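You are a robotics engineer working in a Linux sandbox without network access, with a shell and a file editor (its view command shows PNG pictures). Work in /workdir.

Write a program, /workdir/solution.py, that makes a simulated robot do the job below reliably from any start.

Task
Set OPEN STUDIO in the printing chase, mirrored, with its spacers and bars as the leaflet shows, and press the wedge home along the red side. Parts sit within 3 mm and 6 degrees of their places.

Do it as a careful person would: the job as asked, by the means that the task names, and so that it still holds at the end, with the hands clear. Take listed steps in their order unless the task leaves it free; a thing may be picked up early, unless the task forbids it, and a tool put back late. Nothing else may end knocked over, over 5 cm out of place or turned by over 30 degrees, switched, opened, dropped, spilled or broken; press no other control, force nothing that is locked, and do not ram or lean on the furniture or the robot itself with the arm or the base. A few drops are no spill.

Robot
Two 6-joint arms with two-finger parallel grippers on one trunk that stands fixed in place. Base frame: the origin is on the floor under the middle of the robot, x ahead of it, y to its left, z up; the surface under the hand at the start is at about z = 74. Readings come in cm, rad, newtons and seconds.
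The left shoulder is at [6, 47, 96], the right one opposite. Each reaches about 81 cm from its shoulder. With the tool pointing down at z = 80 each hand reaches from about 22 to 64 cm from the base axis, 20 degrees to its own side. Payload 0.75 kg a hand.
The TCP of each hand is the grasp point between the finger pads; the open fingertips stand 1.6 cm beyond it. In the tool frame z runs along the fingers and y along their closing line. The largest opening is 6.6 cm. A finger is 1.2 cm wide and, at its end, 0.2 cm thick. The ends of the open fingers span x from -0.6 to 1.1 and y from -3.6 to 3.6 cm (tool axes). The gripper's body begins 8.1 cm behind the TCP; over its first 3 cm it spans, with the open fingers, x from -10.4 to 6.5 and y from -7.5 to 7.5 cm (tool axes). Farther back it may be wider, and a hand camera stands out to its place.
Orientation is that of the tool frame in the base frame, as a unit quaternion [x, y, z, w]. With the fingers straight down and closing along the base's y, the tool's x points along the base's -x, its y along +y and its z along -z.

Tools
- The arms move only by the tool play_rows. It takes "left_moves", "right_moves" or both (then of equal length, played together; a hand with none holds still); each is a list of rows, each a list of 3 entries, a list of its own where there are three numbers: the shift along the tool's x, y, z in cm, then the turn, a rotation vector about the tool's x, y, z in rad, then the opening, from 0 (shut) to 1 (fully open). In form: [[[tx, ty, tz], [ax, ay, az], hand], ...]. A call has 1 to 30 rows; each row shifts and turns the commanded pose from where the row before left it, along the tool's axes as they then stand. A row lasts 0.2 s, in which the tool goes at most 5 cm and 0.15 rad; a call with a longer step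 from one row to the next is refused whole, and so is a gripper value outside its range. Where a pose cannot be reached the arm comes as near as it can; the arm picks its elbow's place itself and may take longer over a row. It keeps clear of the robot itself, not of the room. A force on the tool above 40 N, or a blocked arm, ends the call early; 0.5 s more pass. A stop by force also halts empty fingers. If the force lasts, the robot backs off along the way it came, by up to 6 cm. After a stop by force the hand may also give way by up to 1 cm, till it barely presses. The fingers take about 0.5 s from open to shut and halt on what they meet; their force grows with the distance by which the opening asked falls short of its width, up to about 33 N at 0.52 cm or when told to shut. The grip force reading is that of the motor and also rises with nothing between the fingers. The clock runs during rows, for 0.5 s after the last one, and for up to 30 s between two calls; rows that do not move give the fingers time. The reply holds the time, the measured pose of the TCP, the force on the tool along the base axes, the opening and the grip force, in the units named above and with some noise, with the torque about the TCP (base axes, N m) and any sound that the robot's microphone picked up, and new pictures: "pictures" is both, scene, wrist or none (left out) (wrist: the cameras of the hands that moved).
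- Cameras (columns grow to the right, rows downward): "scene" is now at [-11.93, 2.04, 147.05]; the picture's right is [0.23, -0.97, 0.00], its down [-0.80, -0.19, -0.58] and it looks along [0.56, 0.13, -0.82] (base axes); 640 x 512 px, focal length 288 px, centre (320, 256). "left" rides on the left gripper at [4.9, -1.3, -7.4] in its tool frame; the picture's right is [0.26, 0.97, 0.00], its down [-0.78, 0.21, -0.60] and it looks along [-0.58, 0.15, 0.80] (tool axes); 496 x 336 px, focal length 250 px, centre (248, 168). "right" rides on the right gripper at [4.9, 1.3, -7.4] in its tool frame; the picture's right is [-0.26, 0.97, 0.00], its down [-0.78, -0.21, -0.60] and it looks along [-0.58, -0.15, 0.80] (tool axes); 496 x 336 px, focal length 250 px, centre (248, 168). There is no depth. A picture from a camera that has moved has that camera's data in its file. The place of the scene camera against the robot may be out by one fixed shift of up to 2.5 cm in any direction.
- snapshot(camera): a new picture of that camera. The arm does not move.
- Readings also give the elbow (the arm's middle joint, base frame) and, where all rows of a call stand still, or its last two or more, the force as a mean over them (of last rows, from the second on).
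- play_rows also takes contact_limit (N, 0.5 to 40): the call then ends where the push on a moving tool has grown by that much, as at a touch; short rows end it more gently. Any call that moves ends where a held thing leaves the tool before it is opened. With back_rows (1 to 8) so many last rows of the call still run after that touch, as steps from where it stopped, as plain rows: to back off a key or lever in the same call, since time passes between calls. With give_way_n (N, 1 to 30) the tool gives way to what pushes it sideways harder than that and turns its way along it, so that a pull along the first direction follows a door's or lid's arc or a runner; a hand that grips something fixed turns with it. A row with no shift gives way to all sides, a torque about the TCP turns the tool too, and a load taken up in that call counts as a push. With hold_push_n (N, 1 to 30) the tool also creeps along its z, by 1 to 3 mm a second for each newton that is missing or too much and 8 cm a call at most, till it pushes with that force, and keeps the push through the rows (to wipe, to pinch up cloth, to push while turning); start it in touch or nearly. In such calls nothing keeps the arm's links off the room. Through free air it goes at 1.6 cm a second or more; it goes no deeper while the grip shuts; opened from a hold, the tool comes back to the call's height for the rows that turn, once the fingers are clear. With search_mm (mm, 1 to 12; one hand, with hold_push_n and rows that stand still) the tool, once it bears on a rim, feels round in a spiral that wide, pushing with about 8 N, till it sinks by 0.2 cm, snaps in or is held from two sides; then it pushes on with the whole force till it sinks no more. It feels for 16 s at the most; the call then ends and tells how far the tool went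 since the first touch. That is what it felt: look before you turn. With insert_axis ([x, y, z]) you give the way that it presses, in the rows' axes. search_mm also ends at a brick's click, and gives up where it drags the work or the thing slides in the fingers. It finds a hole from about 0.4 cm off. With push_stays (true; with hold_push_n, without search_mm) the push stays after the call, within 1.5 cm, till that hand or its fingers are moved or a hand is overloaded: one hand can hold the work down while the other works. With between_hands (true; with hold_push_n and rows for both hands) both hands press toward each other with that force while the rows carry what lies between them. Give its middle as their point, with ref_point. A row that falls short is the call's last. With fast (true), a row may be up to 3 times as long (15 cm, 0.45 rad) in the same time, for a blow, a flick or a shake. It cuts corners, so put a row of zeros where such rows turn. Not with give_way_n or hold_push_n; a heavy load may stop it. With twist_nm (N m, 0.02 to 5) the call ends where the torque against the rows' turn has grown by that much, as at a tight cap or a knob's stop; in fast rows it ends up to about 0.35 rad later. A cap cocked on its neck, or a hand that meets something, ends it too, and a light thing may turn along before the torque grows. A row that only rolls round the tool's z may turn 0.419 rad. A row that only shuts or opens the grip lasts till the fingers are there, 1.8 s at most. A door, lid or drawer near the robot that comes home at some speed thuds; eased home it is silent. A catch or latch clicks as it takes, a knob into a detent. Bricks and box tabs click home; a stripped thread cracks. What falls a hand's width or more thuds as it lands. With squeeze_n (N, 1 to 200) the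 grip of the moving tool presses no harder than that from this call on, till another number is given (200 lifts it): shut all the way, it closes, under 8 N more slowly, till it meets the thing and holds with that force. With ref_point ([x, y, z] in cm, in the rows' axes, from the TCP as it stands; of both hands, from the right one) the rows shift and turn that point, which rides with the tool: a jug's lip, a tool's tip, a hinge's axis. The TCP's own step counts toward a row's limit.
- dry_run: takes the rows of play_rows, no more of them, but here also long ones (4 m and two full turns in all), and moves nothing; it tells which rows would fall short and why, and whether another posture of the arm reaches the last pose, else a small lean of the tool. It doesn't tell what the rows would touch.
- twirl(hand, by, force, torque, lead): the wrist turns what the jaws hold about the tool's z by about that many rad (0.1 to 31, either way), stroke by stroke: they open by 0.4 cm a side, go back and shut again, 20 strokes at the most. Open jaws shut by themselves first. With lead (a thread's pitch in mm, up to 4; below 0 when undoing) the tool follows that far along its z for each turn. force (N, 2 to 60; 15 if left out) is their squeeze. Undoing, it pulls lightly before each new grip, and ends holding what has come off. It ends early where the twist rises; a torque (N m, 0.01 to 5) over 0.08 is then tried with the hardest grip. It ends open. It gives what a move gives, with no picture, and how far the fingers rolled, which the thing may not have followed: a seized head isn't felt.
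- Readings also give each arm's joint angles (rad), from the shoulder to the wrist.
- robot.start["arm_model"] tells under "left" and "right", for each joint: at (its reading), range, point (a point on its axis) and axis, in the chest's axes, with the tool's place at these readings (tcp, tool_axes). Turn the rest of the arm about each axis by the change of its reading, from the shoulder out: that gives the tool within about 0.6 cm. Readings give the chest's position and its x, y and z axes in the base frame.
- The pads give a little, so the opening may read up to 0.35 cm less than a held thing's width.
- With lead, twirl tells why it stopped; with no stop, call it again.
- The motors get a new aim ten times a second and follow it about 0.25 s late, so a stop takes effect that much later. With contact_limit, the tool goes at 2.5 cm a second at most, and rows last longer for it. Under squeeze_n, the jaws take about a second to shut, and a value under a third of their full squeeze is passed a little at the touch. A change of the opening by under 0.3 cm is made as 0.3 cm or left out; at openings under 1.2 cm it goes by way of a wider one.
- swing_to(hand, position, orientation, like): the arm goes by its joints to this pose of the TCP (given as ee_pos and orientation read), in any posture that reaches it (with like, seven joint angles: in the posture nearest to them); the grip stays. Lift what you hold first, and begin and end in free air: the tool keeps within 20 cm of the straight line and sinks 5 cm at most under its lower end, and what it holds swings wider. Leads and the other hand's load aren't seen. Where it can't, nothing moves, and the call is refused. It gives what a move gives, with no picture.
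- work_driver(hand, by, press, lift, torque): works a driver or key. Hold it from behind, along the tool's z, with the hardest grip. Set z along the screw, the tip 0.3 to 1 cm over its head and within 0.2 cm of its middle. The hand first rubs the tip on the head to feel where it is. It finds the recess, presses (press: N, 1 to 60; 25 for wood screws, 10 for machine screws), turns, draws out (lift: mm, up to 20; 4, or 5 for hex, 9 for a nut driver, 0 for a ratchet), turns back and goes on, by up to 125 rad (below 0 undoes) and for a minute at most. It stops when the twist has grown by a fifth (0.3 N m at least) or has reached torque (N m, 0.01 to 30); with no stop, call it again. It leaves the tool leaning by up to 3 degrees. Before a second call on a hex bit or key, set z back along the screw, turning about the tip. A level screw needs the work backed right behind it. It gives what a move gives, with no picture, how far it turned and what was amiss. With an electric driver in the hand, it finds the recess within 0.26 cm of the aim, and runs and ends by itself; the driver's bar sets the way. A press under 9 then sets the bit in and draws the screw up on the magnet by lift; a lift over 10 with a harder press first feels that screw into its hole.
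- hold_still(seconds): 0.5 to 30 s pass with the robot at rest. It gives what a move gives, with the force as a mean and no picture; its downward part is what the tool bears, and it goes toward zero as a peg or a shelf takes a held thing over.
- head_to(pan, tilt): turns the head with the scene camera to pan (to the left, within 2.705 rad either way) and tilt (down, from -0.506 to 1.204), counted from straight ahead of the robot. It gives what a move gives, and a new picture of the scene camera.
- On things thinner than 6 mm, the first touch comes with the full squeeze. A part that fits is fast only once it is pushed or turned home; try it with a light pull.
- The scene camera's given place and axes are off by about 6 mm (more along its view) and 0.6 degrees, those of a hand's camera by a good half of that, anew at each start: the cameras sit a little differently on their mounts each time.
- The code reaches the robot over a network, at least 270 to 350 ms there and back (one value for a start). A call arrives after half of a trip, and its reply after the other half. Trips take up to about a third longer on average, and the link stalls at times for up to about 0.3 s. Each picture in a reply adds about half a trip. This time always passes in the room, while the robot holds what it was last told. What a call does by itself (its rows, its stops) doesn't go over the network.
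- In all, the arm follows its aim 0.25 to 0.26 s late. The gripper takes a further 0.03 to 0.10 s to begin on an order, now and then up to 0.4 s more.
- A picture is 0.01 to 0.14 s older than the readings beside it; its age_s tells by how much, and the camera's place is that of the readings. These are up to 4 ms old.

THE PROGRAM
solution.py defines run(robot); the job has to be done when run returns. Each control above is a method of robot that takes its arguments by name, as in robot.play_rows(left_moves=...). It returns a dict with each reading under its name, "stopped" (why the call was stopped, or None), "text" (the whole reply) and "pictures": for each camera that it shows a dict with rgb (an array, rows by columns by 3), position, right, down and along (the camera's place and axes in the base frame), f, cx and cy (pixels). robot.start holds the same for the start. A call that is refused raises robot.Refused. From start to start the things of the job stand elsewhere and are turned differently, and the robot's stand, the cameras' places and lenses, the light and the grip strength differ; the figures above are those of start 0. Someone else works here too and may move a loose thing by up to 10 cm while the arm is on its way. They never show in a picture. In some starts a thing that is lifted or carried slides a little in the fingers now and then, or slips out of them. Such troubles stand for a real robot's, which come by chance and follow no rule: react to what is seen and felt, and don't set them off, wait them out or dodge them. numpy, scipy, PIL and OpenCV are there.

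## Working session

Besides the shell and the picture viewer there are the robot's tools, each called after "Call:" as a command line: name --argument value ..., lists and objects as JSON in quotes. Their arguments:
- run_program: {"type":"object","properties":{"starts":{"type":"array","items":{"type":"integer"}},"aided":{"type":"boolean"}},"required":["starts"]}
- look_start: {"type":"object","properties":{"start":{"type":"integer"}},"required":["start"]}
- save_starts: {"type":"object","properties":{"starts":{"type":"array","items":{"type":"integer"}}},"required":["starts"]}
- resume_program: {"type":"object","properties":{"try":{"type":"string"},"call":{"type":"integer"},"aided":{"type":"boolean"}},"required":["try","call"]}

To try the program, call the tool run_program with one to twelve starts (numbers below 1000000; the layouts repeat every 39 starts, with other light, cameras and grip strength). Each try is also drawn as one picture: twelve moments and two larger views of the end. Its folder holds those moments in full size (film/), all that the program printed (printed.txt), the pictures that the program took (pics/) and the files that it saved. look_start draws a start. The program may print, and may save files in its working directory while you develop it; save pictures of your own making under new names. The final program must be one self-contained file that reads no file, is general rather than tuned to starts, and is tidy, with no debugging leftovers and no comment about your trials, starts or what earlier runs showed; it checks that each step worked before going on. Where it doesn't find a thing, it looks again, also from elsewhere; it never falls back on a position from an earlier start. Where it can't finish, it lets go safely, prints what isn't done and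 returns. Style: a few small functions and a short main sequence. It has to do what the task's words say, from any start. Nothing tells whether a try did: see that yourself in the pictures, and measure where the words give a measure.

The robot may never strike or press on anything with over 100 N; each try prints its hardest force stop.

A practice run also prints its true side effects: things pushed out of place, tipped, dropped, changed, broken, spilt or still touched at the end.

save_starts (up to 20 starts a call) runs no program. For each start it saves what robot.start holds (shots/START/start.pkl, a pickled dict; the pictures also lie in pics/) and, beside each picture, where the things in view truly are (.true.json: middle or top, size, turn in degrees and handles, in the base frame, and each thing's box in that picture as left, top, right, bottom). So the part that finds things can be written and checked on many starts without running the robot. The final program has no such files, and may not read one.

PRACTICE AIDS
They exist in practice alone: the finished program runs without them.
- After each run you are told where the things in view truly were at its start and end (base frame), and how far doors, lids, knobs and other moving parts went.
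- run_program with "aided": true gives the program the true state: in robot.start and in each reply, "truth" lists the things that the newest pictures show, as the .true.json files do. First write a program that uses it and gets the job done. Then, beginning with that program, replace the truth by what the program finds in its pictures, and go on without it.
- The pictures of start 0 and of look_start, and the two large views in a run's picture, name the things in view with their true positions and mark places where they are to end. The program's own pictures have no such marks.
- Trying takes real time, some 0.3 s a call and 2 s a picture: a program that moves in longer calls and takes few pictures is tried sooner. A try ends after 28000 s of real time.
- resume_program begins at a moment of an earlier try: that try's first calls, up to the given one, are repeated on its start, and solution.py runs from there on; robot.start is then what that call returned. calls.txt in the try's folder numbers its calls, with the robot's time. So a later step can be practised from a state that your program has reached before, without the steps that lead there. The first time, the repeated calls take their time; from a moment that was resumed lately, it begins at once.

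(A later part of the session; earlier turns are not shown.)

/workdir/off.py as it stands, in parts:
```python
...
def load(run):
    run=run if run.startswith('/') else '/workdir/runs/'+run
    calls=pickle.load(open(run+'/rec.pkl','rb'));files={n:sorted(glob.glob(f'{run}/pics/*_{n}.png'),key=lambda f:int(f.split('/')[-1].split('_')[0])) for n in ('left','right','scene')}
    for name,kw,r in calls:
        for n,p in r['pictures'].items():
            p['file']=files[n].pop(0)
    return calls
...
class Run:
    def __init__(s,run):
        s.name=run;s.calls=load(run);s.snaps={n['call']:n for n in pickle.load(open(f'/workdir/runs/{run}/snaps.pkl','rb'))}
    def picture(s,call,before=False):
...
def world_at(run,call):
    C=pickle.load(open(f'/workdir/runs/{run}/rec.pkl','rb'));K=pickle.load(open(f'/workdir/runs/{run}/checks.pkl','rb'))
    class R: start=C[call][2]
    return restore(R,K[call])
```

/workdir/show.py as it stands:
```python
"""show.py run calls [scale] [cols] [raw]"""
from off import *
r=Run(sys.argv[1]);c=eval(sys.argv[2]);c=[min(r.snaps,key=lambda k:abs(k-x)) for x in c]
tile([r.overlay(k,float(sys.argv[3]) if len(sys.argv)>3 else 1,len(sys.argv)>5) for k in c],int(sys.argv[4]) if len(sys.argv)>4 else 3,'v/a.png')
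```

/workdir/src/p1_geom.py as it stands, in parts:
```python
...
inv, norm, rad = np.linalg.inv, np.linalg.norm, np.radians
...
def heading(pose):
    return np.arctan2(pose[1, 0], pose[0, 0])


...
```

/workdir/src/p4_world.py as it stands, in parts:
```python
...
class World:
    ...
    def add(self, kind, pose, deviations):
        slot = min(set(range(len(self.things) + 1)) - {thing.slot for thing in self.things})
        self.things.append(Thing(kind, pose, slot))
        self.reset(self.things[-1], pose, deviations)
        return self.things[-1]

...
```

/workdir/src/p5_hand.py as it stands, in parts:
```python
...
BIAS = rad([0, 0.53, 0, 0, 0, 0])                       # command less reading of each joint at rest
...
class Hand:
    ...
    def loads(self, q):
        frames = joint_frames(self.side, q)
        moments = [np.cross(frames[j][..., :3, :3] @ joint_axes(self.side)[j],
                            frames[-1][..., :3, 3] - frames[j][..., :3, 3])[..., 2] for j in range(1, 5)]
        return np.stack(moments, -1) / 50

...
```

View /workdir/v/a.png

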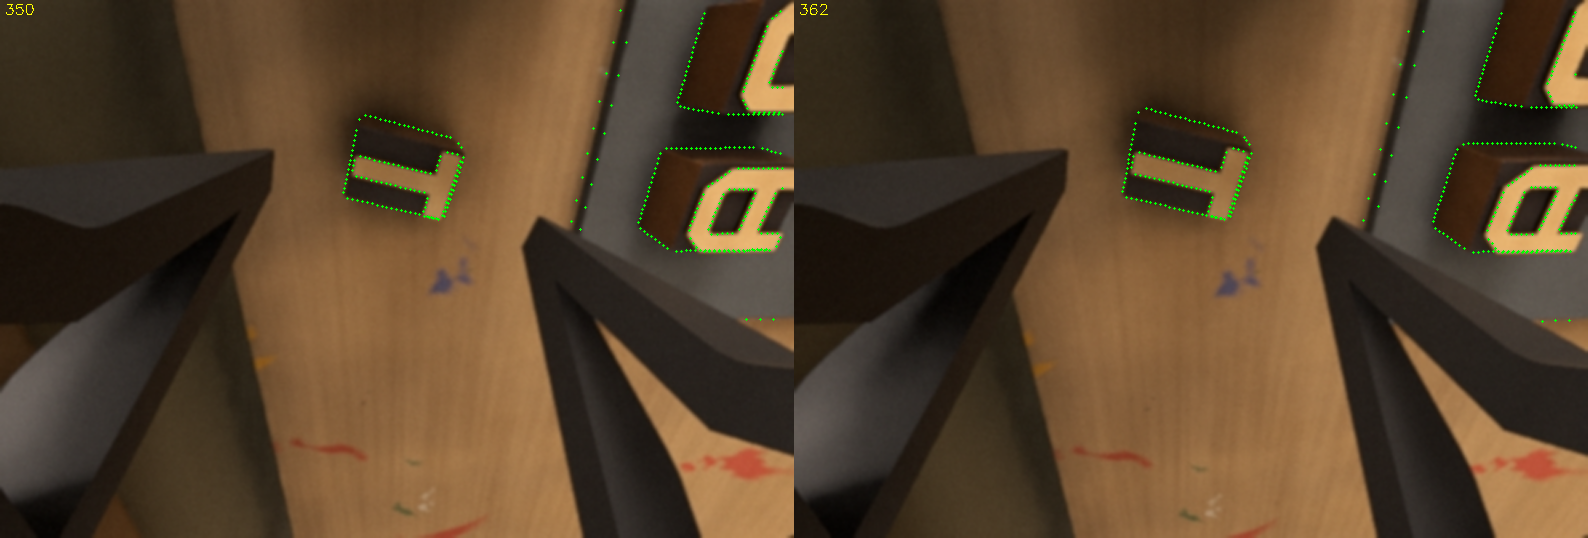

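```bash
cd /workdir && cat src/p7_plan.py
```

```text
# ---------------------------------------------------------------- planning grips and moves

GRIP_DEPTH = dict(spacer=0.6, bar=0.6, wedge=0.9, I=0.72)   # of the fingertips under the top; other letters: 0.85
HOVER = 3.5                                                 # height over a grip from which a hand looks at it
NEVER = 1000                                                # the cost of what cannot be done


@dataclass
class Move:
    hand: Hand
    grip: np.ndarray        # pose of the hand in the thing's frame
    width: float
    opening: float
    target: np.ndarray      # where the thing is let go
    cost: float


def upright_frame(pose, closing):
    """Axes of a thing renamed so that z points up and y is its given closing axis."""
    up = np.abs(pose[2, :3]).argmax()
    frame, y, z = np.eye(4), np.eye(3)[closing], np.eye(3)[up] * np.sign(pose[2, up])
    frame[:3, :3] = np.c_[np.cross(y, z), y, z]
    return frame


def grip_choices(kind, pose, square=False, shallow=False):
    """Poses of the hand in the frame of a thing that lies as given, with the width and cost of each.

    Square grips close exactly along the thing's y and lean little; the others also serve at the edge of reach.
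    """
    shape, choices = SHAPES[kind], []
    for closing in (1,) if square else range(3):
        if closing == np.abs(pose[2, :3]).argmax() or shape.half[closing] > 2:
            continue
        frame = upright_frame(pose, closing)
        length, width, top = shape.half @ np.abs(frame[:3, :3])
        offsets = np.linspace(-1, 1, 5) * 4.5 if length > 4 else np.linspace(-1, 1, 3) * max(length - 0.7, 0.2)
        pitches, rolls, skews = range(-8, 9), np.arctan(np.linspace(-0.33, 0.33, 5) / width), (-0.25, 0, 0.25)
        leans = (range(-4, 5), (0,), (0,)) if square else (pitches, rolls, skews)
        offset, pitch, roll, skew, flip, rise = grid(offsets, *leans, (0, np.pi), (0, 0.3, 0.45)[:1 + 2 * shallow]).T
        height = np.minimum(max(top - GRIP_DEPTH.get(kind, 0.85), 0.7 - top) + rise, top - 0.3)
        tips = shift(np.outer(offset, X) + np.outer(height, Z))
        tools = turn(Z, skew) @ turn(Y, pitch * rad(7.5)) @ turn(X, roll) @ turn(Z, flip) @ DOWN
        costs = 0.05 * pitch ** 2 + 12 * np.abs(roll) * width + 10 * np.abs(skew) + 0.6 * np.abs(offset) / offsets[-1]
        choices.append((frame @ tips @ tools @ FROM_TIPS, np.full(len(costs), 2 * width), costs + 4 * rise))
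    return [np.concatenate(column) for column in zip(*choices)]


def reach_cost(hand, poses):
    """Nothing for poses well within an arm's reach, more near its limits, and NEVER beyond them or at the trunk."""
    joints = hand.joints_for(poses)
    slack = np.minimum(joints - JOINT_MIN, JOINT_MAX - joints).min(-1)
    at_trunk = norm(np.maximum(apply(poses, HAND_CORNERS) - ROBOT_BODY.boxes[0, 1], 0), axis=-1).min(-1) < 2.4
    return np.where((slack > 0.02) & ~at_trunk, 1.5 * np.maximum(1 - slack / 0.25, 0), NEVER)


def approach(pose, grip, heights):
    """Poses of the hand at heights over a grip, along the thing's own upward axis."""
    return pose @ shift(np.outer(heights, upright_frame(pose, 0)[:3, 2])) @ grip


def way_in(hand, thing, grip, width):
    """The cost of how tightly the fingers pass to a grip, and the opening with which they do so best."""
    poses, ways = approach(thing.pose, grip, (0, 1, 2, HOVER)), []
    for opening in width + np.array([1.7, 1.1, 0.7]):
        ways.append((hand.clearance(poses, hand_balls(opening)).min(), opening))
        if not -0.5 < ways[-1][0] < 0.55:
            break
    gap, opening = max(ways)
    return 8 * max(0.6 - gap, 0) if gap > 0.15 else NEVER, opening


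def lift_needed(hand, thing, pose, width):
    """How far over its seat a thing must be let go for the fingers to clear the chase and what is in it."""
    lifts = np.arange(0.1, 1.0, 0.05)
    poses = shift(np.outer(lifts, Z)) @ pose
    clear = np.all([hand.clearance(poses, hand_balls(width + more), [thing]) > gap
                    for more, gap in ((0.3, 0.1), (0.7, 0.15))], 0)
    return lifts[clear.argmax()] if clear.any() else NEVER


def cheapest(world, thing, choices, ending, least=0):
    """The cheapest move by one of the grips; ending(hand, grip, width) gives the cost and place of its release."""
    grips, widths, costs = choices
    options = [(cost, hand, grip, width) for hand in world.hands if not hand.held
               for cost, grip, width in zip(costs + reach_cost(hand, thing.pose @ grips), grips, widths)]
    best = Move(None, None, 0, 0, None, NEVER)
    for cost, hand, grip, width in sorted(options, key=FIRST)[:1500]:
        if cost + least >= best.cost:
            break
        tightness, opening = way_in(hand, thing, grip, width)
        if cost + tightness + least < best.cost:
            release, target = ending(hand, grip, width)
            best = min(best, Move(hand, grip, width, opening, target, cost + tightness + release), key=BY_COST)
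    return best


def seats_for(kind, seat):
    return [target for target in seat @ SHAPES[kind].alike if target[2, 2] > 0.5]


def plan_seating(world, thing, seat):
    """The best single move that takes a thing to its seat in the chase."""
    def ending(hand, grip, width):
        cost, target = min(((2 * reach_cost(hand, target @ grip), target) for target in seats_for(thing.kind, seat)),
                           key=FIRST)
        return cost + (3 * lift_needed(hand, thing, target @ grip, width) if cost < NEVER else 0), target
    if not thing.upright:
        return Move(None, None, 0, 0, None, NEVER)
    return cheapest(world, thing, grip_choices(thing.kind, thing.pose, True, world.in_chase(thing)), ending)


def free_spots(world, thing, orientation):
    """Poses in which a thing can be put down on the bare table, well clear of the others and of the chase's way."""
    shape, home = thing.shape, world.home[:3, 3]
    places = grid(np.arange(max(home[0] - 22, 25), home[0] + 4, 3.5), home[1] + np.arange(-42, 43, 3.5), (TABLE,))
    poses = (shift(places + Z * shape.height(orientation))[:, None] @ turn(Z, rad(np.arange(0, 360, 45)))
             @ orientation).reshape(-1, 4, 4)
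    points = apply(poses, grid(np.linspace(-1, 1, 2 + int(shape.half[0])), (-1, 1), (-1, 1)) * shape.half)
    solids = Solids(world.placed(thing) + [(SHAPES["chase"], work_place(world))])
    gaps = np.array([solids.distance(outline * (1, 1, 0) + (TABLE + 0.4) * Z).min() for outline in points])
    return poses[(gaps > 2.8) & (points[..., 0].min(1) > home[0] - 24.5)]


def work_place(world):
    """Where the chase is filled: drawn toward the robot, so that the hands reach it upright."""
    return shift(-np.clip(world.home[0, 3] - 37, 0, 17) * X) @ world.home


def seating_costs(world, kind, poses, seat):
    """Cost of the move to its seat for a thing in each of these poses, going by reach alone."""
    poses = poses @ SHAPES[kind].alike[(poses[0] @ SHAPES[kind].alike)[:, 2, 2].argmax()]
    best = 40 - 15 * poses[:, 2, 2] + 0.2 * norm(poses[:, :2, 3] - seat[:2, 3], axis=1)
    for hand, target in itertools.product(world.hands, seats_for(kind, seat) * int(poses[0, 2, 2] > 0.9)):
        grips, _, costs = grip_choices(kind, poses[0], square=True)
        costs = costs + 2 * reach_cost(hand, target @ grips)
        for k in np.argsort(costs)[:6]:
            best = np.minimum(best, costs[k] + reach_cost(hand, poses @ grips[k]))
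    return best


def plan_staging(world, thing, seat):
    """The best move that puts a thing down where, and turned as, it is easier to take to its seat.

    A thing on its side is rolled nearly a quarter turn between a grip and a release that lean opposite ways.
    """
    level = shift(-thing.position) @ levelled(thing.pose)
    rolled = thing.shape.radius < 4 and not thing.upright
    spins = [0 * Z] + [axis for axis in np.r_[np.eye(3), -np.eye(3)] if rolled and abs(level[2, :3] @ axis) < 0.5]
    targets, later = [], []
    for spin in spins:
        spots = free_spots(world, thing, level @ turn(spin, np.pi / 2))
        targets += list(spots @ turn(spin, -0.2))
        later += list(seating_costs(world, thing.kind, spots, seat)) if len(spots) else []
    if not targets:
        raise Trouble("no free place on the table")
    targets = np.array(targets)
    targets[:, 2, 3] = TABLE + thing.shape.height(targets) + 0.1
    distances = norm(targets[:, :3, 3] - thing.position, axis=1)
    later = later + 0.03 * distances + 3 * thing.staged * (distances < 5)

    def ending(hand, grip, width):
        costs = np.where((targets @ grip)[:, 2, 2] < -0.62, later, NEVER)
        near = np.argsort(costs)[:300]
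        costs = costs[near] + reach_cost(hand, targets[near] @ grip)
        for k in np.argsort(costs)[:5]:
            poses = shift(np.outer((0, HOVER), Z)) @ targets[near[k]] @ grip
            if hand.clearance(poses, hand_balls(width + 1), [thing]).min() > 0.15:
                return costs[k], targets[near[k]]
        return NEVER, None
    choices = grip_choices(thing.kind, thing.pose, shallow=world.in_chase(thing))
    return cheapest(world, thing, choices, ending, later.min() + 0.5)


def plan_handover(world, wedge, seat):
    """The best move that holds a lying wedge out by one end, half raised, for the other hand to take by its top."""
    level = shift(-wedge.position) @ levelled(wedge.pose)
    raised = max(level @ turn(X, rad([-55, 55])), key=lambda pose: pose[2, 2])
    places = grid((28, 33, 38, 43), world.chase.position[1] + np.array([-26, -21, -16, 16, 21]), (TABLE + 4.5,))
    targets = (shift(places)[:, None] @ turn(Z, rad(np.arange(0, 360, 15))) @ raised).reshape(-1, 4, 4)
    takes, _, leans = grip_choices("wedge", UPRIGHT, square=True)
    later = {}
    for hand in world.hands:
        seating = np.min([reach_cost(hand, target @ takes) for target in seats_for("wedge", seat)], 0)
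        later[hand.other] = (leans + 2 * seating + reach_cost(hand, targets[:, None] @ takes)
                             + NEVER * (targets[:, 1, 2:3] * hand.side > -0.35))

    def ending(hand, grip, width):
        apart = (takes[:, 0, 3] - grip[0, 3]) * np.sign(grip[0, 3]) < -5.5
        apart &= (takes[:, 0, 2] - grip[0, 2]) * np.sign(grip[0, 3]) > -0.15
        costs = (later[hand][:, apart].min(1, initial=NEVER) + reach_cost(hand, targets @ grip)
                 + 0.03 * norm(targets[:, :3, 3] - wedge.position, axis=1))
        for k in np.argsort(costs)[:min(8, (costs < NEVER).sum())]:
            take = takes[apart][later[hand][k, apart].argmin()]
            if min(hand.clearance((targets[k] @ tool)[None], hand.balls(OPENING, (wedge.shape, inv(tool))), [wedge])[0]
                   for tool in (grip, take)) > 1:
                return costs[k], targets[k]
        return NEVER, None
    grips, widths, costs = grip_choices("wedge", wedge.pose)
    return cheapest(world, wedge, (grips, widths, costs + NEVER * (np.abs(grips[:, 0, 3]) < 3)), ending, 1.5)


def plan_push(world, path, opening, facing=UPRIGHT, steady=False, touched=None, lean_cost=0.05):
    """Cost, hand and its poses in the chase's frame, for the best way to take the fingertips along a path.

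    A steady hand keeps one lean all along.
    """
    inside, ways = [touched] if touched else [thing for thing in world.things if thing.placed] + [world.chase], []
    pitches = np.arange(-4, 5)
    for hand, flip in itertools.product(world.hands, (UPRIGHT, HALF_TURN)):
        choices = path[:, None] @ facing @ turn(Y, pitches * rad(7.5)) @ flip @ DOWN @ FROM_TIPS
        costs = reach_cost(hand, world.chase.pose @ choices) + lean_cost * pitches ** 2
        costs = np.maximum(costs, costs.max(0) * steady)
        poses = choices[np.arange(len(path)), costs.argmin(1)]
        blocked = hand.clearance(world.chase.pose @ poses, hand_balls(opening), inside).min() < 0.1
        ways.append((costs.min(1).max() - 0.5 * hand.out + NEVER * blocked, hand, poses))
    return min(ways, key=FIRST)


def roomier_place(world, thing):
    """The short shift that slides a thing most freely away from what is round it."""
    ways = [length * np.array([np.cos(angle), np.sin(angle), 0])
            for length in (1, 1.7, 2.5) for angle in heading(world.chase.pose) + rad(np.arange(0, 360, 22.5))]
    outline = apply(thing.pose, grid(*[np.linspace(-0.97, 0.97, 5)] * 3) * thing.shape.half)
    outline[:, 2], solids = outline[:, 2].min() + 1, Solids(world.placed(thing))

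    def room(way):
        gaps = [solids.distance(outline + share * way) for share in (0.3, 0.6, 1)]
        return np.minimum(gaps[-1], 1).mean() + 10 * np.minimum(gaps, 0).mean()
    return max(ways, key=room)


def layout():
    """Kind and pose in the chase of each part, in the order of setting: each row from the right."""
    parts, far = [], INNER[1]
    for row in (("spacer", *"OPEN", "spacer"), ("bar",), tuple("STUDIO"), ("bar",), ("wedge",)):
        right = INNER[0] - 0.15 * (len(row) == 1)
        for kind in row:
            half = SHAPES[kind].half
            parts.append((kind, shift(right - half[0], far - half[1], FLOOR + half[2])))
            right -= 2 * half[0]
        far -= 2 * half[1]
    return parts
```

```bash
cd /workdir && ls runs/040_start38/film | head -20; sed -n 95,181p src/p2_shapes.py
```

```text
00_0s.png
01_44s.png
02_88s.png
03_130s.png
04_192s.png
05_271s.png
06_423s.png
07_592s.png
08_777s.png
09_909s.png
10_1061s.png
11_1237s.png
def wedge_shape():
    profile = [(-0.5, -1.35), (0.5, -1.35), (0.7, -0.7), (0.7, 1.35), (-0.7, 1.35), (-0.7, -0.7)]
    edges = [(*np.roll(edge[:4], 1, 1), 1) for edge in prism_edges(profile, -6.8, 6.8)]
    boxes = [((-6.8, -0.5, -1.35), (6.8, 0.5, 1.35)), ((-6.8, -0.7, -0.7), (6.8, 0.7, 1.35))]
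    return Shape((13.6, 1.4, 2.7), "red", edges, boxes)


def chase_shape():
    """A floor and four walls, chamfered inside; the red wall is at -y."""
    (a, b), (c, d), chamfer = INNER + 1.2, INNER, 0.2
    lip, foot = loop_edges(rectangle(c, d)[::-1], RIM - chamfer), loop_edges(rectangle(c, d), FLOOR)
    red = [(*lip[2][:3], Y, 1), (lip[2][1], lip[2][0], Y, Z, 0), (*foot[0][:4], -1)]
    edges = prism_edges(rectangle(a, b), -RIM, RIM) + lip[:2] + lip[3:] + foot[1:] + red
    boxes = [((-a, -b, -RIM), (a, b, FLOOR))]
    for c, d, top in ((c, d, RIM - chamfer), (c + chamfer, d + chamfer, RIM)):
        boxes += [((-a, -b, -RIM), (-c, b, top)), ((c, -b, -RIM), (a, b, top)),
                  ((-a, -b, -RIM), (a, -d, top)), ((-a, d, -RIM), (a, b, top))]
    return Shape((2 * a, 2 * b, 2 * RIM), "frame", edges, boxes, (UPRIGHT,))


def leaflet_shape():
    """The leaning sheet with its stand, as a flight of thin boxes."""
    low, high = (-5.6, -14.8), (1.8, 14.8)
    corners = [(-21, *low), (21, *low), (21, *high), (-21, *high)]
    front = np.cross(X, np.subtract(corners[2], corners[1]))
    edges = [(a, b, front, -front, 1) for a, b in zip(corners, corners[1:] + corners[:1])]
    steps = np.linspace(low, high, 9)
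    boxes = [((-21, a[0], a[1]), (21, b[0] + 0.4, b[1])) for a, b in zip(steps, steps[1:])]
    return Shape((42, 11.5, 29.6), "paper", edges, boxes + [((-18, -2, -14.8), (18, 5.75, 8))], (UPRIGHT,))


def rolls(axis, count):
    return [flip @ turn(axis, 2 * np.pi * k / count) for k in range(count) for flip in (UPRIGHT, HALF_TURN)]


SHAPES = {letter: letter_shape(letter) for letter in LETTER_WIDTH} | {
    "spacer": Shape((1.8, 3.4, 1.7), "steel", alike=rolls(Y, 2)),
    "bar": Shape((13.6, 1.7, 1.7), "wood", alike=rolls(X, 4)),
    "wedge": wedge_shape(),
    "chase": chase_shape(),
    "letter board": Shape((22, 15, MAT_HEIGHT), "grey"),
    "bar board": Shape((17, 15, MAT_HEIGHT), "grey"),
    "leaflet": leaflet_shape()}


# ---------------------------------------------------------------- shape of the hand

OPENING, TIP, TIP_MIDDLE = 6.6, 1.585, 0.35     # widest gap; z of the fingertips and x of their middle
FROM_TIPS = shift(-TIP_MIDDLE, 0, -TIP)         # the hand's pose as seen from between its fingertips


def finger_section(rise):
    """Corners of a finger's cross-section at a height over its tip; y counts from its inner face."""
    inner, outer = 0.092 * rise, 0.21 + 0.428 * min(rise, 6)
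    back, front = -0.14 - 0.344 * rise, 0.84 + 0.204 * rise
    return [(x, y, TIP - rise) for x in (back, front) for y in (inner, outer)]


def both_fingers(points, width):
    points = np.array(points, float) + Y * width / 2
    return points, points * (1, -1, 1)


def fingertip_shape():
    """The outline that the open fingertips show to their own camera."""
    (back, _, front, outer), (back_up, _, _, outer_up) = finger_section(0), finger_section(3)
    left, right = both_fingers([back_up, back, back, front, outer, outer_up], OPENING)
    ends = np.r_[left[::-1], right].reshape(-1, 2, 3)
    return Shape((2, 8, 4), "light", [(a, b, -Z, Z, -1) for a, b in ends], [(Z * 9, Z * 10)])


@functools.lru_cache(64)
def hand_balls(width):
    """Balls (x, y, z, radius) that fill the hand: fingers, rails, bracket, camera and wrist."""
    corners = np.array([finger_section(rise) for rise in (0, 0.4, 0.8, 1.3, 2, 2.8, 3.7, 4.7, 6, 7.5, 9)])
    finger = np.r_[corners.reshape(-1, 3), (corners[:, :2] + corners[:, 2:]).reshape(-1, 3) / 2]
    fingers = np.vstack(both_fingers(finger, width))
    body = [(grid((-2.4, 0.4), np.linspace(-6.2, 6.2, 7), (-9.5, -11.5)), 1.8),
            (grid((-8.6, -6.6, -4.6), (-0.8, 0.8), (-9.7, -12)), 2.1),
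            (grid((3, 5), (-1.8, 0, 1.8), (-9.2, -11.5)), 2.0),
            (grid((0,), (0,), (-14, -17, -20)), 4.5)]
    return np.vstack([np.c_[points, np.full(len(points), size)] for points, size in [(fingers, 0)] + body])


FINGERTIPS = fingertip_shape()
HAND_CORNERS = np.r_[grid((-2.4, 0.4), (-6.2, 6.2), (-9.5,)), grid((-8.6, 5), (-1.5, 1.5), (-9.4,))]
HAND = Shape((1, 1, 1), "dark", boxes=[(ball[:3] - ball[3] - 0.8, ball[:3] + ball[3] + 0.8) for ball in hand_balls(3)])
```

View /workdir/runs/040_start38/film.png

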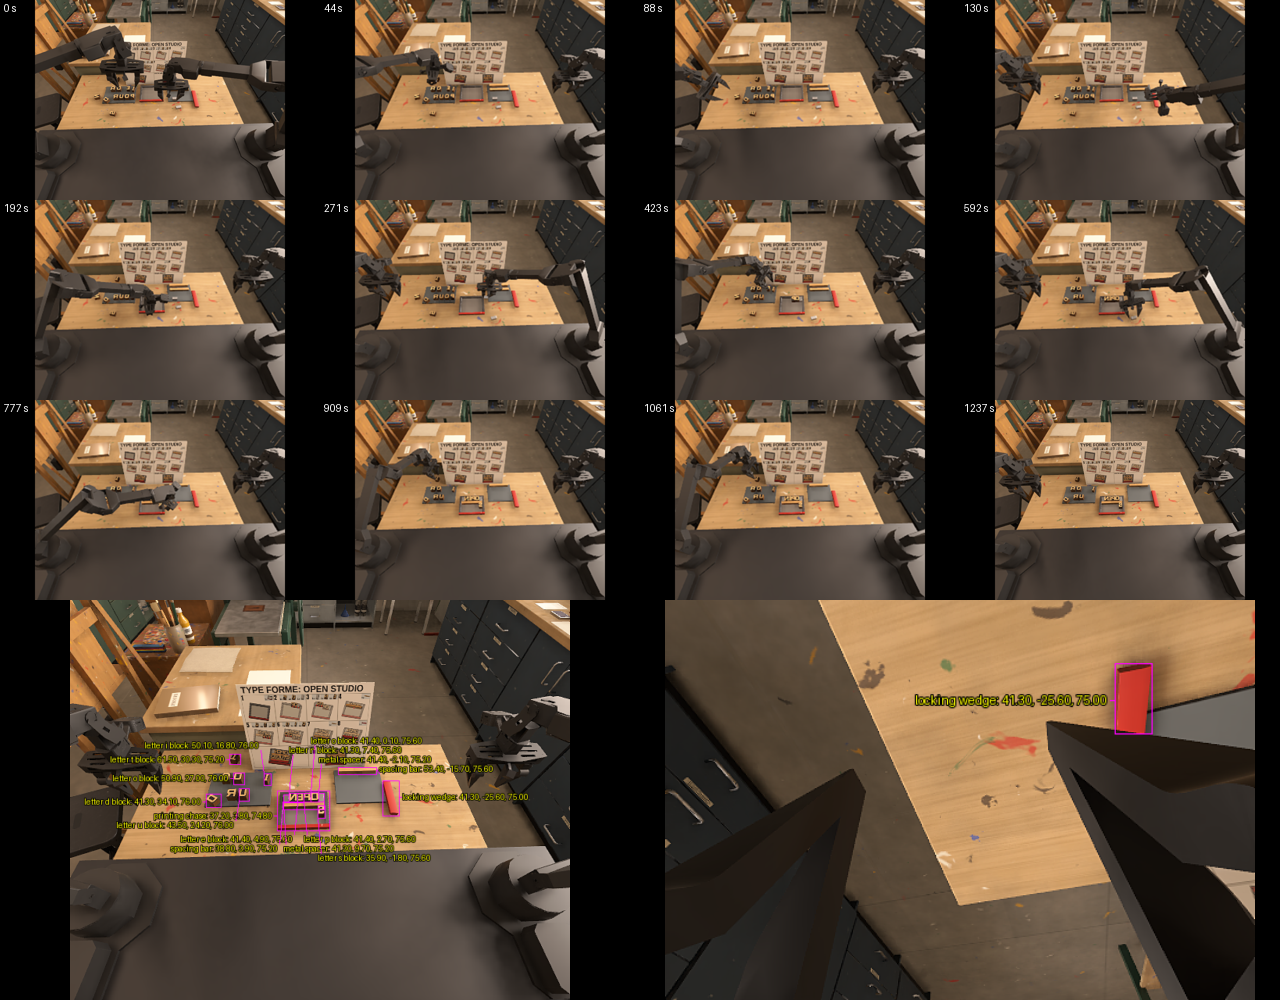

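```bash
cd /workdir && export OMP_NUM_THREADS=1 && cat > an57.py <<'E'
from off import *
import os
for run in sorted(os.listdir('runs')):
    if run[:3] not in('036','040'): continue
    S=pickle.load(open(f'runs/{run}/snaps.pkl','rb'));C=pickle.load(open(f'runs/{run}/rec.pkl','rb'));K=pickle.load(open(f'runs/{run}/checks.pkl','rb'))
    T=[t for c in C[:60] for t in c[2].get('truth') or []]
    lf=[t for t in T if 'leaflet' in t['name']][0];ch=[t for t in T if 'chase' in t['name']][0]
    out=[]
    for s in (S[min(20,len(S)-1)],S[min(40,len(S)-1)],S[min(80,len(S)-1)]):
        L=[P for k,_,P,_,_ in s['things'] if k=='leaflet'][0];B=[P for k,_,P,_,_ in s['things'] if k=='A' or k=='R']
        tb=[t for t in T if t['name'][:8] in('letter a','letter r')]
        off=B[0][:3,3]-min(tb,key=lambda t:norm(B[0][:3,3]-t['centre']))['centre']
        out.append(np.r_[(L[:3,3]-off-lf['centre'])[:2],np.degrees(heading(L))+90])
    b=[h['bias'] for h in pickle.loads(K[max(K)])[2]] if K else 0
    print(run[4:],np.round(np.subtract(lf['centre'],ch['centre'])[:2],1),lf['yaw'],*np.round(out,1),np.round(np.abs(np.degrees(b-BIAS)).max(0),1))
E
python3 an57.py; grep leaflet runs/040_start38/log.txt | grep absorb | head -20
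```

```text
start17 [15.  0.] -90.0 [ 0.1  0.3 -0.2] [0.1 0.3 0. ] [ 0.9 -0.   1. ] [0.2 0.4 0.9 0.3 0.6 0.2]
start18 [15.  0.] -90.0 [0.  0.3 0.1] [0.3 0.1 0.3] [0.4 0.2 0.4] [0.1 0.3 0.4 0.3 0.4 0.2]
   9 absorb leaflet#1 [s0.94 n21 (62.18,4.21,88.80 y-89.1 t0.0)] 0.83 0.02
  11 absorb leaflet#1 [s0.87 n30 (61.91,2.59,88.80 y-89.0 t0.1)] 0.72 0.51
  13 absorb leaflet#1 [s0.97 n16 (62.06,2.62,88.80 y-89.1 t0.0)] 0.80 0.01
  23 absorb leaflet#1 [s0.93 n24 (61.79,2.61,88.80 y-89.8 t0.0)] 0.82 0.01
  40 absorb leaflet#1 [s0.93 n27 (62.18,1.99,88.80 y-89.8 t0.0)] 0.82 2.25
  42 absorb leaflet#1 [s1.00 n18 (62.29,2.36,88.80 y-89.4 t0.0)] 0.82 0.00
  44 absorb leaflet#1 [s1.00 n23 (62.35,2.45,88.80 y-89.4 t0.0)] 0.85 0.02
  50 absorb leaflet#1 [s0.95 n15 (62.04,2.42,88.80 y-89.4 t0.0)] 0.79 0.11
 116 absorb leaflet#1 [s1.00 n16 (62.56,2.42,88.80 y-89.3 t0.0)] 0.80 0.01
 169 absorb leaflet#1 [s1.00 n14 (62.59,2.42,88.80 y-89.3 t0.0)] 0.77 0.01
 196 absorb leaflet#1 [s1.00 n15 (62.60,2.42,88.80 y-89.2 t0.0)] 0.79 0.01
 217 absorb leaflet#1 [s1.00 n15 (62.58,2.42,88.80 y-89.2 t0.0)] 0.79 0.01
 221 absorb leaflet#1 [s1.00 n15 (62.12,2.46,88.80 y-89.5 t0.0)] 0.79 0.01
 223 absorb leaflet#1 [s1.00 n14 (62.39,2.44,88.80 y-89.4 t0.0)] 0.77 0.00
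 225 absorb leaflet#1 [s1.00 n22 (62.05,2.45,88.80 y-89.3 t0.0)] 0.85 0.01
 307 absorb leaflet#1 [s1.00 n14 (62.65,2.48,88.80 y-89.4 t0.0)] 0.77 0.01Traceback (most recent call last):
  File "/workdir/an57.py", line 7, in <module>
    lf=[t for t in T if 'leaflet' in t['name']][0];ch=[t for t in T if 'chase' in t['name']][0]
       ~~~~~~~~~~~~~~~~~~~~~~~~~~~~~~~~~~~~~~~~^^^
IndexError: list index out of range
```

```bash
cd /workdir && export OMP_NUM_THREADS=1 && sed -i "s/for c in C\[:60\] for t/for c in C[:700] for t/; s/    lf=\[t for t in T if 'leaflet' in t\['name'\]\]\[0\];ch=\(.*\)$/    ch=\1;lf=([t for t in T if 'leaflet' in t['name']]+[dict(centre=np.add(ch['centre'],(15,0,0)),yaw='?')])[0]/" an57.py && python3 an57.py; python3 show.py 040_start38 "[9,11,13]" 1.2 3
```

```text
start17 [15.  0.] -90.0 [ 0.1  0.3 -0.2] [0.1 0.3 0. ] [ 0.9 -0.   1. ] [0.2 0.4 0.9 0.3 0.6 0.2]
start18 [15.  0.] -90.0 [0.  0.3 0.1] [0.3 0.1 0.3] [0.4 0.2 0.4] [0.1 0.3 0.4 0.3 0.4 0.2]Traceback (most recent call last):
  File "/workdir/an57.py", line 12, in <module>
    off=B[0][:3,3]-min(tb,key=lambda t:norm(B[0][:3,3]-t['centre']))['centre']
                   ~~~^^^^^^^^^^^^^^^^^^^^^^^^^^^^^^^^^^^^^^^^^^^^^^
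ValueError: min() iterable argument is empty
```

View /workdir/v/a.png

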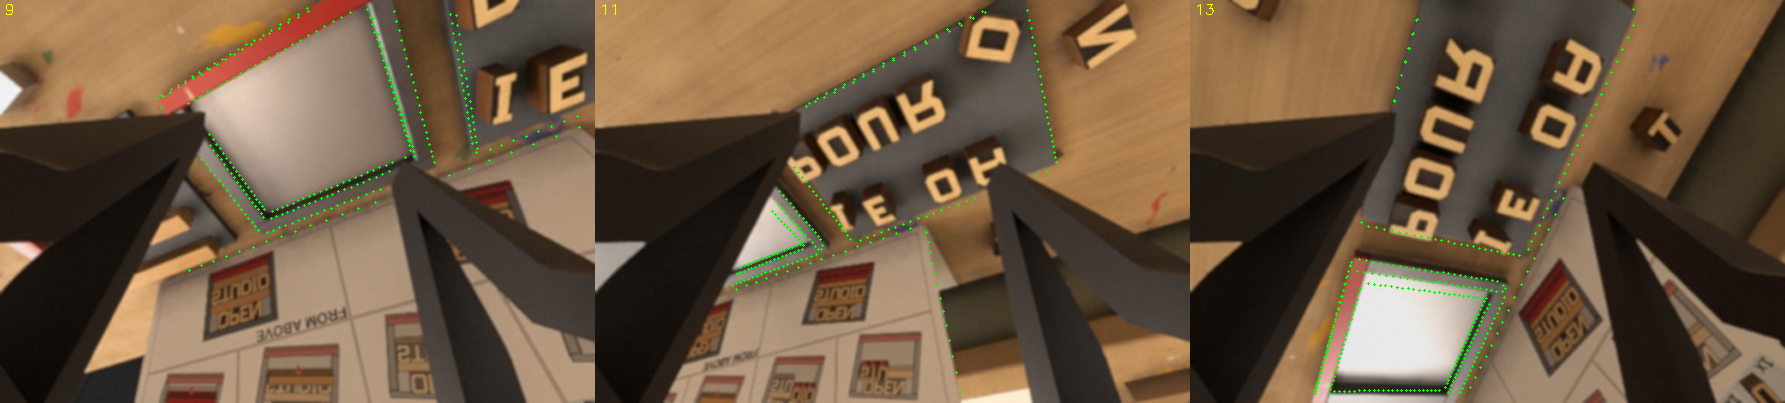

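```bash
cd /workdir && export OMP_NUM_THREADS=1 && cat > an57.py <<'E'
from off import *
import os
for run in sorted(os.listdir('runs')):
    if run[:3] not in('036','040'): continue
    S=pickle.load(open(f'runs/{run}/snaps.pkl','rb'));C=pickle.load(open(f'runs/{run}/rec.pkl','rb'));K=pickle.load(open(f'runs/{run}/checks.pkl','rb'))
    T=[t for c in C[:700] for t in c[2].get('truth') or []]
    ch=[t for t in T if 'chase' in t['name']][0];lf=([t for t in T if 'leaflet' in t['name']]+[dict(centre=np.add(ch['centre'],(15,0,0)),yaw='?')])[0]
    out=[];off=[P for k,_,P,_,_ in S[12]['things'] if k=='chase'][0][:3,3]-ch['centre']
    for s in (S[min(20,len(S)-1)],S[min(80,len(S)-1)]):
        L=[P for k,_,P,_,_ in s['things'] if k=='leaflet'][0]
        out.append(np.r_[(L[:3,3]-off-lf['centre'])[:2],np.degrees(heading(L))+90])
    b=[h['bias'] for h in pickle.loads(K[max(K)])[2]] if K else 0
    print(run[4:],np.round(np.subtract(lf['centre'],ch['centre'])[:2],1),lf['yaw'],*np.round(out,1),np.round(np.abs(np.degrees(b-BIAS)).max(0),1))
E
python3 an57.py; grep '!' runs/040_start32/log.txt | sed -n '/^ 5[0-9][0-9]/,$p' | cut -c1-150; grep '!' runs/040_start7/log.txt | tail -16 | cut -c1-150
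```

```text
start17 [15.  0.] -90.0 [ 0.   0.3 -0.2] [0.9 0.1 1. ] [0.2 0.4 0.9 0.3 0.6 0.2]
start18 [15.  0.] -90.0 [0.1 0.3 0.1] [0.3 0.5 0.4] [0.1 0.3 0.4 0.3 0.4 0.2]
start19 [15.  0.] ? [ 0.2 -0.2 -0. ] [-0.  -0.4 -0.1] [0.1 0.2 0.3 0.1 0.2 0. ]
start20 [15.  0.] ? [-0.4  0.2 -0.3] [-0.4  0.1 -0.4] [0.2 0.2 1.1 0.1 0.9 0.5]
start21 [15.  0.] -90.0 [0.  0.4 0.7] [-0.1  0.   0.6] [0.1 0.3 0.7 0.2 0.3 0.4]
start25 [15.  0.] ? [ 0.1 -0.5 -0.3] [-0.2 -0.4 -0.3] [0.1 0.1 0.9 0.2 0.8 0.2]
start26 [15.  0.] -90.0 [0.4 0.4 0.6] [0.4 0.6 0.8] [0.3 0.5 0.7 0.3 0.3 0.4]
start27 [15.  0.] ? [0.4 0.1 0.2] [0.6 0.2 0.2] [0.3 0.5 0.6 0.2 0.4 0.3]
start28 [15.  0.] ? [0.3 0.3 0.4] [0.4 0.1 0.4] [0.1 0.3 0.7 0.4 0.2 0.3]
start29 [15.  0.] ? [0.3 0.1 0.6] [ 0.  -0.1  0.8] [0.3 0.2 0.7 0.1 0.6 0.2]
start30 [15.  0.] ? [-0.1 -0.7  0. ] [-0.  -0.9  0.3] [0.5 0.8 0.2 0.3 0.1 0.5]
start31 [15.  0.] ? [ 0.1  0.9 -0. ] [0.2 0.9 0.3] [0.3 0.6 0.4 0.3 0.3 0.6]
start14 [15.  0.] ? [ 0.  -0.5  0. ] [ 0.1 -0.6 -0.1] [0.2 0.3 0.6 0.4 0.6 0.4]
start17 [15.  0.] -90.0 [0.4 0.5 0.4] [0.3 0.3 0.2] [0.3 0.6 0.6 0.2 0.4 0.4]
start19 [15.  0.] ? [-0.  -0.2 -0.2] [-0.  -0.2 -0.1] [0.1 0.2 0.4 0.2 0.3 0.2]
start22 [15.  0.] ? [0.7 0.2 0.3] [0.7 0.  0.1] [0.1 0.5 0.2 0.2 0.2 0.2]
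start26 [15.  0.] -90.0 [0.3 0.3 0.6] [0.2 0.3 0.4] [0.2 0.2 0.3 0.2 0.1 0.4]
start27 [15.  0.] ? [-0.3  0.2 -0.8] [-0.2  0.2 -0.4] [0.1 0.1 0.6 0.4 0.4 0.2]
start32 [15.  0.] ? [ 0.  -0.4 -0.6] [-0.  -0.6 -0.6] [0.3 0.8 0.4 0.3 0.6 0.6]
start33 [15.  0.] ? [ 0.8 -0.8  0.4] [ 0.8 -0.9  0.2] 0.5
start34 [15.  0.] ? [0.2 0.1 0.1] [0.5 0.2 0.2] [0.  0.9 1.2 0.1 0.3 0.3]
start37 [15.  0.] ? [0.3 0.1 0.1] [ 0.1  0.  -0.1] [1.2 1.7 0.7 0.7 0.6 1.2]
start38 [15. -2.] -90.0 [ 0.8 -0.   0.7] [0.7 0.1 0.6] [0.4 5.5 7.7 0.1 2.  1.7]
start7 [15.  0.] ? [ 0.  -0.5  0.3] [-0.  -0.6  0.3] [0.4 0.5 0.4 0.3 0.4 0.2]
 502 !examine I#10 0.84 0.89 [-0.02 -0.01  0.11 -0.02  0.01 -0.  ]
 502 !set I#10 left 3.09 [-0.12 -0.6   0.06 -0.   -0.   -0.01] True true(-0.1,-0.7,0.1 y0 t0) ch[36.6, 3.9]-90
 531 !examine O#9 0.75 0.77 [-0.01  0.    0.09 -0.01  0.01 -0.  ]
 531 !set O#9 left 1.35 [-0.11 -0.52  0.07  0.   -0.   -0.  ] True true(-0.1,-0.5,0.1 y0 t0) ch[36.6, 3.9]-90
 563 !examine bar#18 0.94 0.95 [ 0.01  0.05  0.1  -0.01  0.   -0.  ]
 563 !set bar#18 right 2.89 [ 0.09 -1.44  0.04  0.    0.    0.  ] True true(0.1,-1.4,0.0 y0 t0) ch[36.6, 3.9]-90
 579 !pushed bar#18 [-0.03 -0.44 -0.01  0.   -0.    0.03] True true(-0.0,-0.4,0.0 y2 t0) ch[36.6, 3.9]-90
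 595 !pushed bar#18 [-0.07 -0.24 -0.    0.   -0.    0.01] True true(-0.0,-0.2,0.0 y1 t0) ch[36.6, 3.9]-90
 595 !stage wedge#20 (40.13,-20.52,74.49 y1.7 t6.5) None 1000 None
 595 !drag wedge#20 (40.13,-20.52,74.49 y1.7 t6.5) [-1.79 -1.75  0.  ]
 608 !stage wedge#20 (39.56,-20.83,74.46 y2.9 t7.3) None 1000 None
 608 !drag wedge#20 (39.56,-20.83,74.46 y2.9 t7.3) [-1.78 -1.75  0.  ]
 612 !trouble the chase was out of sight
 612 !stage wedge#20 (39.69,-20.78,74.53 y2.5 t5.5) None 1000 None
 612 !drag wedge#20 (39.69,-20.78,74.53 y2.5 t5.5) [-1.78 -1.75  0.  ]
 624 !stage wedge#20 (39.47,-20.78,74.46 y3.0 t8.5) None 1000 None
 624 !drag wedge#20 (39.47,-20.78,74.46 y3.0 t8.5) [-1.79 -1.75  0.  ]
 628 !trouble the chase was out of sight
 628 !stage wedge#20 (39.62,-20.74,74.48 y2.1 t4.1) None 1000 None
 628 !drag wedge#20 (39.62,-20.74,74.48 y2.1 t4.1) [-1.79 -1.75  0.  ]
 639 !stage wedge#20 (39.33,-20.92,74.42 y3.1 t5.5) None 1000 None
 639 !drag wedge#20 (39.33,-20.92,74.42 y3.1 t5.5) [-1.79 -1.75  0.  ]
 643 !trouble the chase was out of sight
 643 !stage wedge#20 (39.39,-20.89,74.46 y2.8 t4.1) None 1000 None
 643 !drag wedge#20 (39.39,-20.89,74.46 y2.8 t4.1) [-1.79 -1.75  0.  ]
 657 !stage wedge#20 (38.85,-21.31,74.49 y4.1 t5.2) None 1000 None
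 657 !drag wedge#20 (38.85,-21.31,74.49 y4.1 t5.2) [-1.79 -1.75  0.  ]
 661 !trouble the chase was out of sight
 661 !stage wedge#20 (38.79,-21.36,74.48 y4.4 t5.9) None 1000 None
 661 !drag wedge#20 (38.79,-21.36,74.48 y4.4 t5.9) [-1.79 -1.75  0.  ]
 672 !stage wedge#20 (38.36,-21.66,74.46 y5.2 t7.3) None 1000 None
 672 !drag wedge#20 (38.36,-21.66,74.46 y5.2 t7.3) [-0.67 -1.56  0.  ]
 676 !trouble the chase was out of sight
 676 !stage wedge#20 (38.45,-21.62,74.48 y4.7 t5.3) None 1000 None
 676 !drag wedge#20 (38.45,-21.62,74.48 y4.7 t5.3) [-1.79 -1.75  0.  ]
 687 !stage wedge#20 (38.26,-21.73,74.44 y5.8 t6.9) None 1000 None
 687 !drag wedge#20 (38.26,-21.73,74.44 y5.8 t6.9) [-0.67 -1.56  0.  ]
 691 !trouble the chase was out of sight
 691 !stage wedge#20 (38.10,-21.69,74.22 y5.8 t4.3) right 7.61 (38.05,-31.41,75.45 y-174.2 t0.0)
 694 !trouble no room for the fingers beside the wedge
 694 !stage wedge#20 (38.19,-21.72,74.11 y4.7 t1.2) None 1000 None
 694 !drag wedge#20 (38.19,-21.72,74.11 y4.7 t1.2) [-0.98 -2.3   0.  ]
 698 !trouble the chase was out of sight
 698 !stage wedge#20 (38.17,-21.71,74.09 y4.7 t1.2) None 1000 None
 698 !drag wedge#20 (38.17,-21.71,74.09 y4.7 t1.2) [-0.98 -2.3   0.  ]
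 712 !handover (38.16,-21.10,74.69 y4.5 t89.9) None 1000 None None
 712 !stage wedge#21 (38.16,-21.10,74.69 y4.5 t89.9) right 50.63 (34.55,-13.91,74.80 y-130.5 t90.0)
 731 !trouble the wedge lay too awkwardly to be passed on
 731 !handover (34.47,-13.89,74.69 y-130.2 t89.6) right 1.03 (4.15,1.58,0.00 y-0.0 t90.0) (33.00,-12.75,78.50 y-130.2 t35.0)
 740 !foot 0.84 0.68
 740 !taking (32.85,-12.67,78.23 y-130.0 t35.0) left 0.38 (-0.35,0.00,2.04 y-0.0 t180.0)
 768 !examine wedge#21 0.93 0.96 [-0.11  0.05  0.19 -0.01  0.04 -0.  ]
 768 !set wedge#21 left 0.38 [-0.03 -0.16  0.09  0.   -0.    0.  ] True true(-0.0,-0.2,0.2 y0 t0) ch[36.6, 3.9]-90
 776 !heard snap
 776 !press 6 (0.15,-5.09,2.24 y179.6 t179.7) [1.9, -3.8, 10.1]
 782 !examine wedge#21 0.95 0.94 [-0.02  0.01  0.01 -0.    0.04  0.  ]
 782 !pressed [-0.06 -0.27  0.04 -0.   -0.   -0.  ] True true(-0.0,-0.2,0.1 y0 t0) ch[36.6, 3.9]-90
 784 !chase (37.21,3.24,74.80 y-90.5 t0.2) (52.55,3.59,74.79 y-90.6 t0.2)
 798 !chase (45.68,5.81,74.79 y-91.3 t0.2) (52.55,3.59,74.79 y-90.6 t0.2)
 808 !cut short stopped in row 4 (left hand): the force on the tool passed its limit at 40 N (the readings are from after the stop); the commanded pos
 812 !resync [ 0.01 -0.03  0.    0.    0.    0.01]
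 814 !chase (45.87,5.69,74.79 y-91.9 t0.2) (52.55,3.59,74.79 y-90.6 t0.2)
 835 !chase (51.97,5.62,74.79 y-89.5 t0.2) (52.55,3.59,74.79 y-90.6 t0.2)
 461 !stage O#3 (66.32,35.60,75.15 y4.8 t0.0) left 3.60 (55.47,48.55,75.25 y-40.2 t0.0)
 507 !examine O#3 0.77 0.79 [ 0.02  0.05  0.15  0.05 -0.02  0.01]
 507 !set O#3 left 1.35 [-0.1  -0.53  0.07  0.    0.   -0.  ] True true(-0.0,-0.5,0.1 y0 t0) ch[36.6, 10.2]-88
 535 !examine bar#20 0.98 0.98 [-0.01  0.01  0.08  0.   -0.01 -0.  ]
 535 !set bar#20 right 4.27 [ 0.05 -1.34  0.04  0.   -0.   -0.01] True true(0.0,-1.3,0.0 y-1 t0) ch[36.6, 10.2]-88
 548 !pushed bar#20 [ 0.03 -0.14 -0.    0.   -0.    0.  ] True true(-0.0,-0.0,0.0 y0 t0) ch[36.6, 10.2]-88
 570 !examine wedge#19 0.96 0.97 [ 0.01  0.01  0.18  0.   -0.04  0.  ]
 570 !set wedge#19 right 1.40 [-0.   -0.19  0.09  0.    0.    0.  ] True true(0.0,-0.2,0.2 y0 t0) ch[36.6, 10.2]-88
 583 !heard snap
 583 !press 6 (-0.13,-5.12,2.33 y179.9 t179.8) [-1.8, 2.9, 11.8]
 589 !examine wedge#19 0.94 0.94 [-0.01 -0.05  0.09  0.01  0.04  0.  ]
 589 !pressed [-0.02 -0.25  0.04 -0.   -0.   -0.  ] True true(0.0,-0.2,0.1 y0 t0) ch[36.6, 10.2]-88
 591 !chase (37.13,10.14,74.81 y-87.8 t0.2) (52.47,10.05,74.78 y-87.9 t0.2)
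 601 !cut short stopped in row 4 (left hand): the force on the tool passed its limit at 40 N (the readings are from after the stop); the commanded pos
 606 !chase (41.75,10.90,74.78 y-88.5 t0.2) (52.47,10.05,74.78 y-87.9 t0.2)
 628 !chase (52.20,11.24,74.78 y-87.3 t0.2) (52.47,10.05,74.78 y-87.9 t0.2)
```

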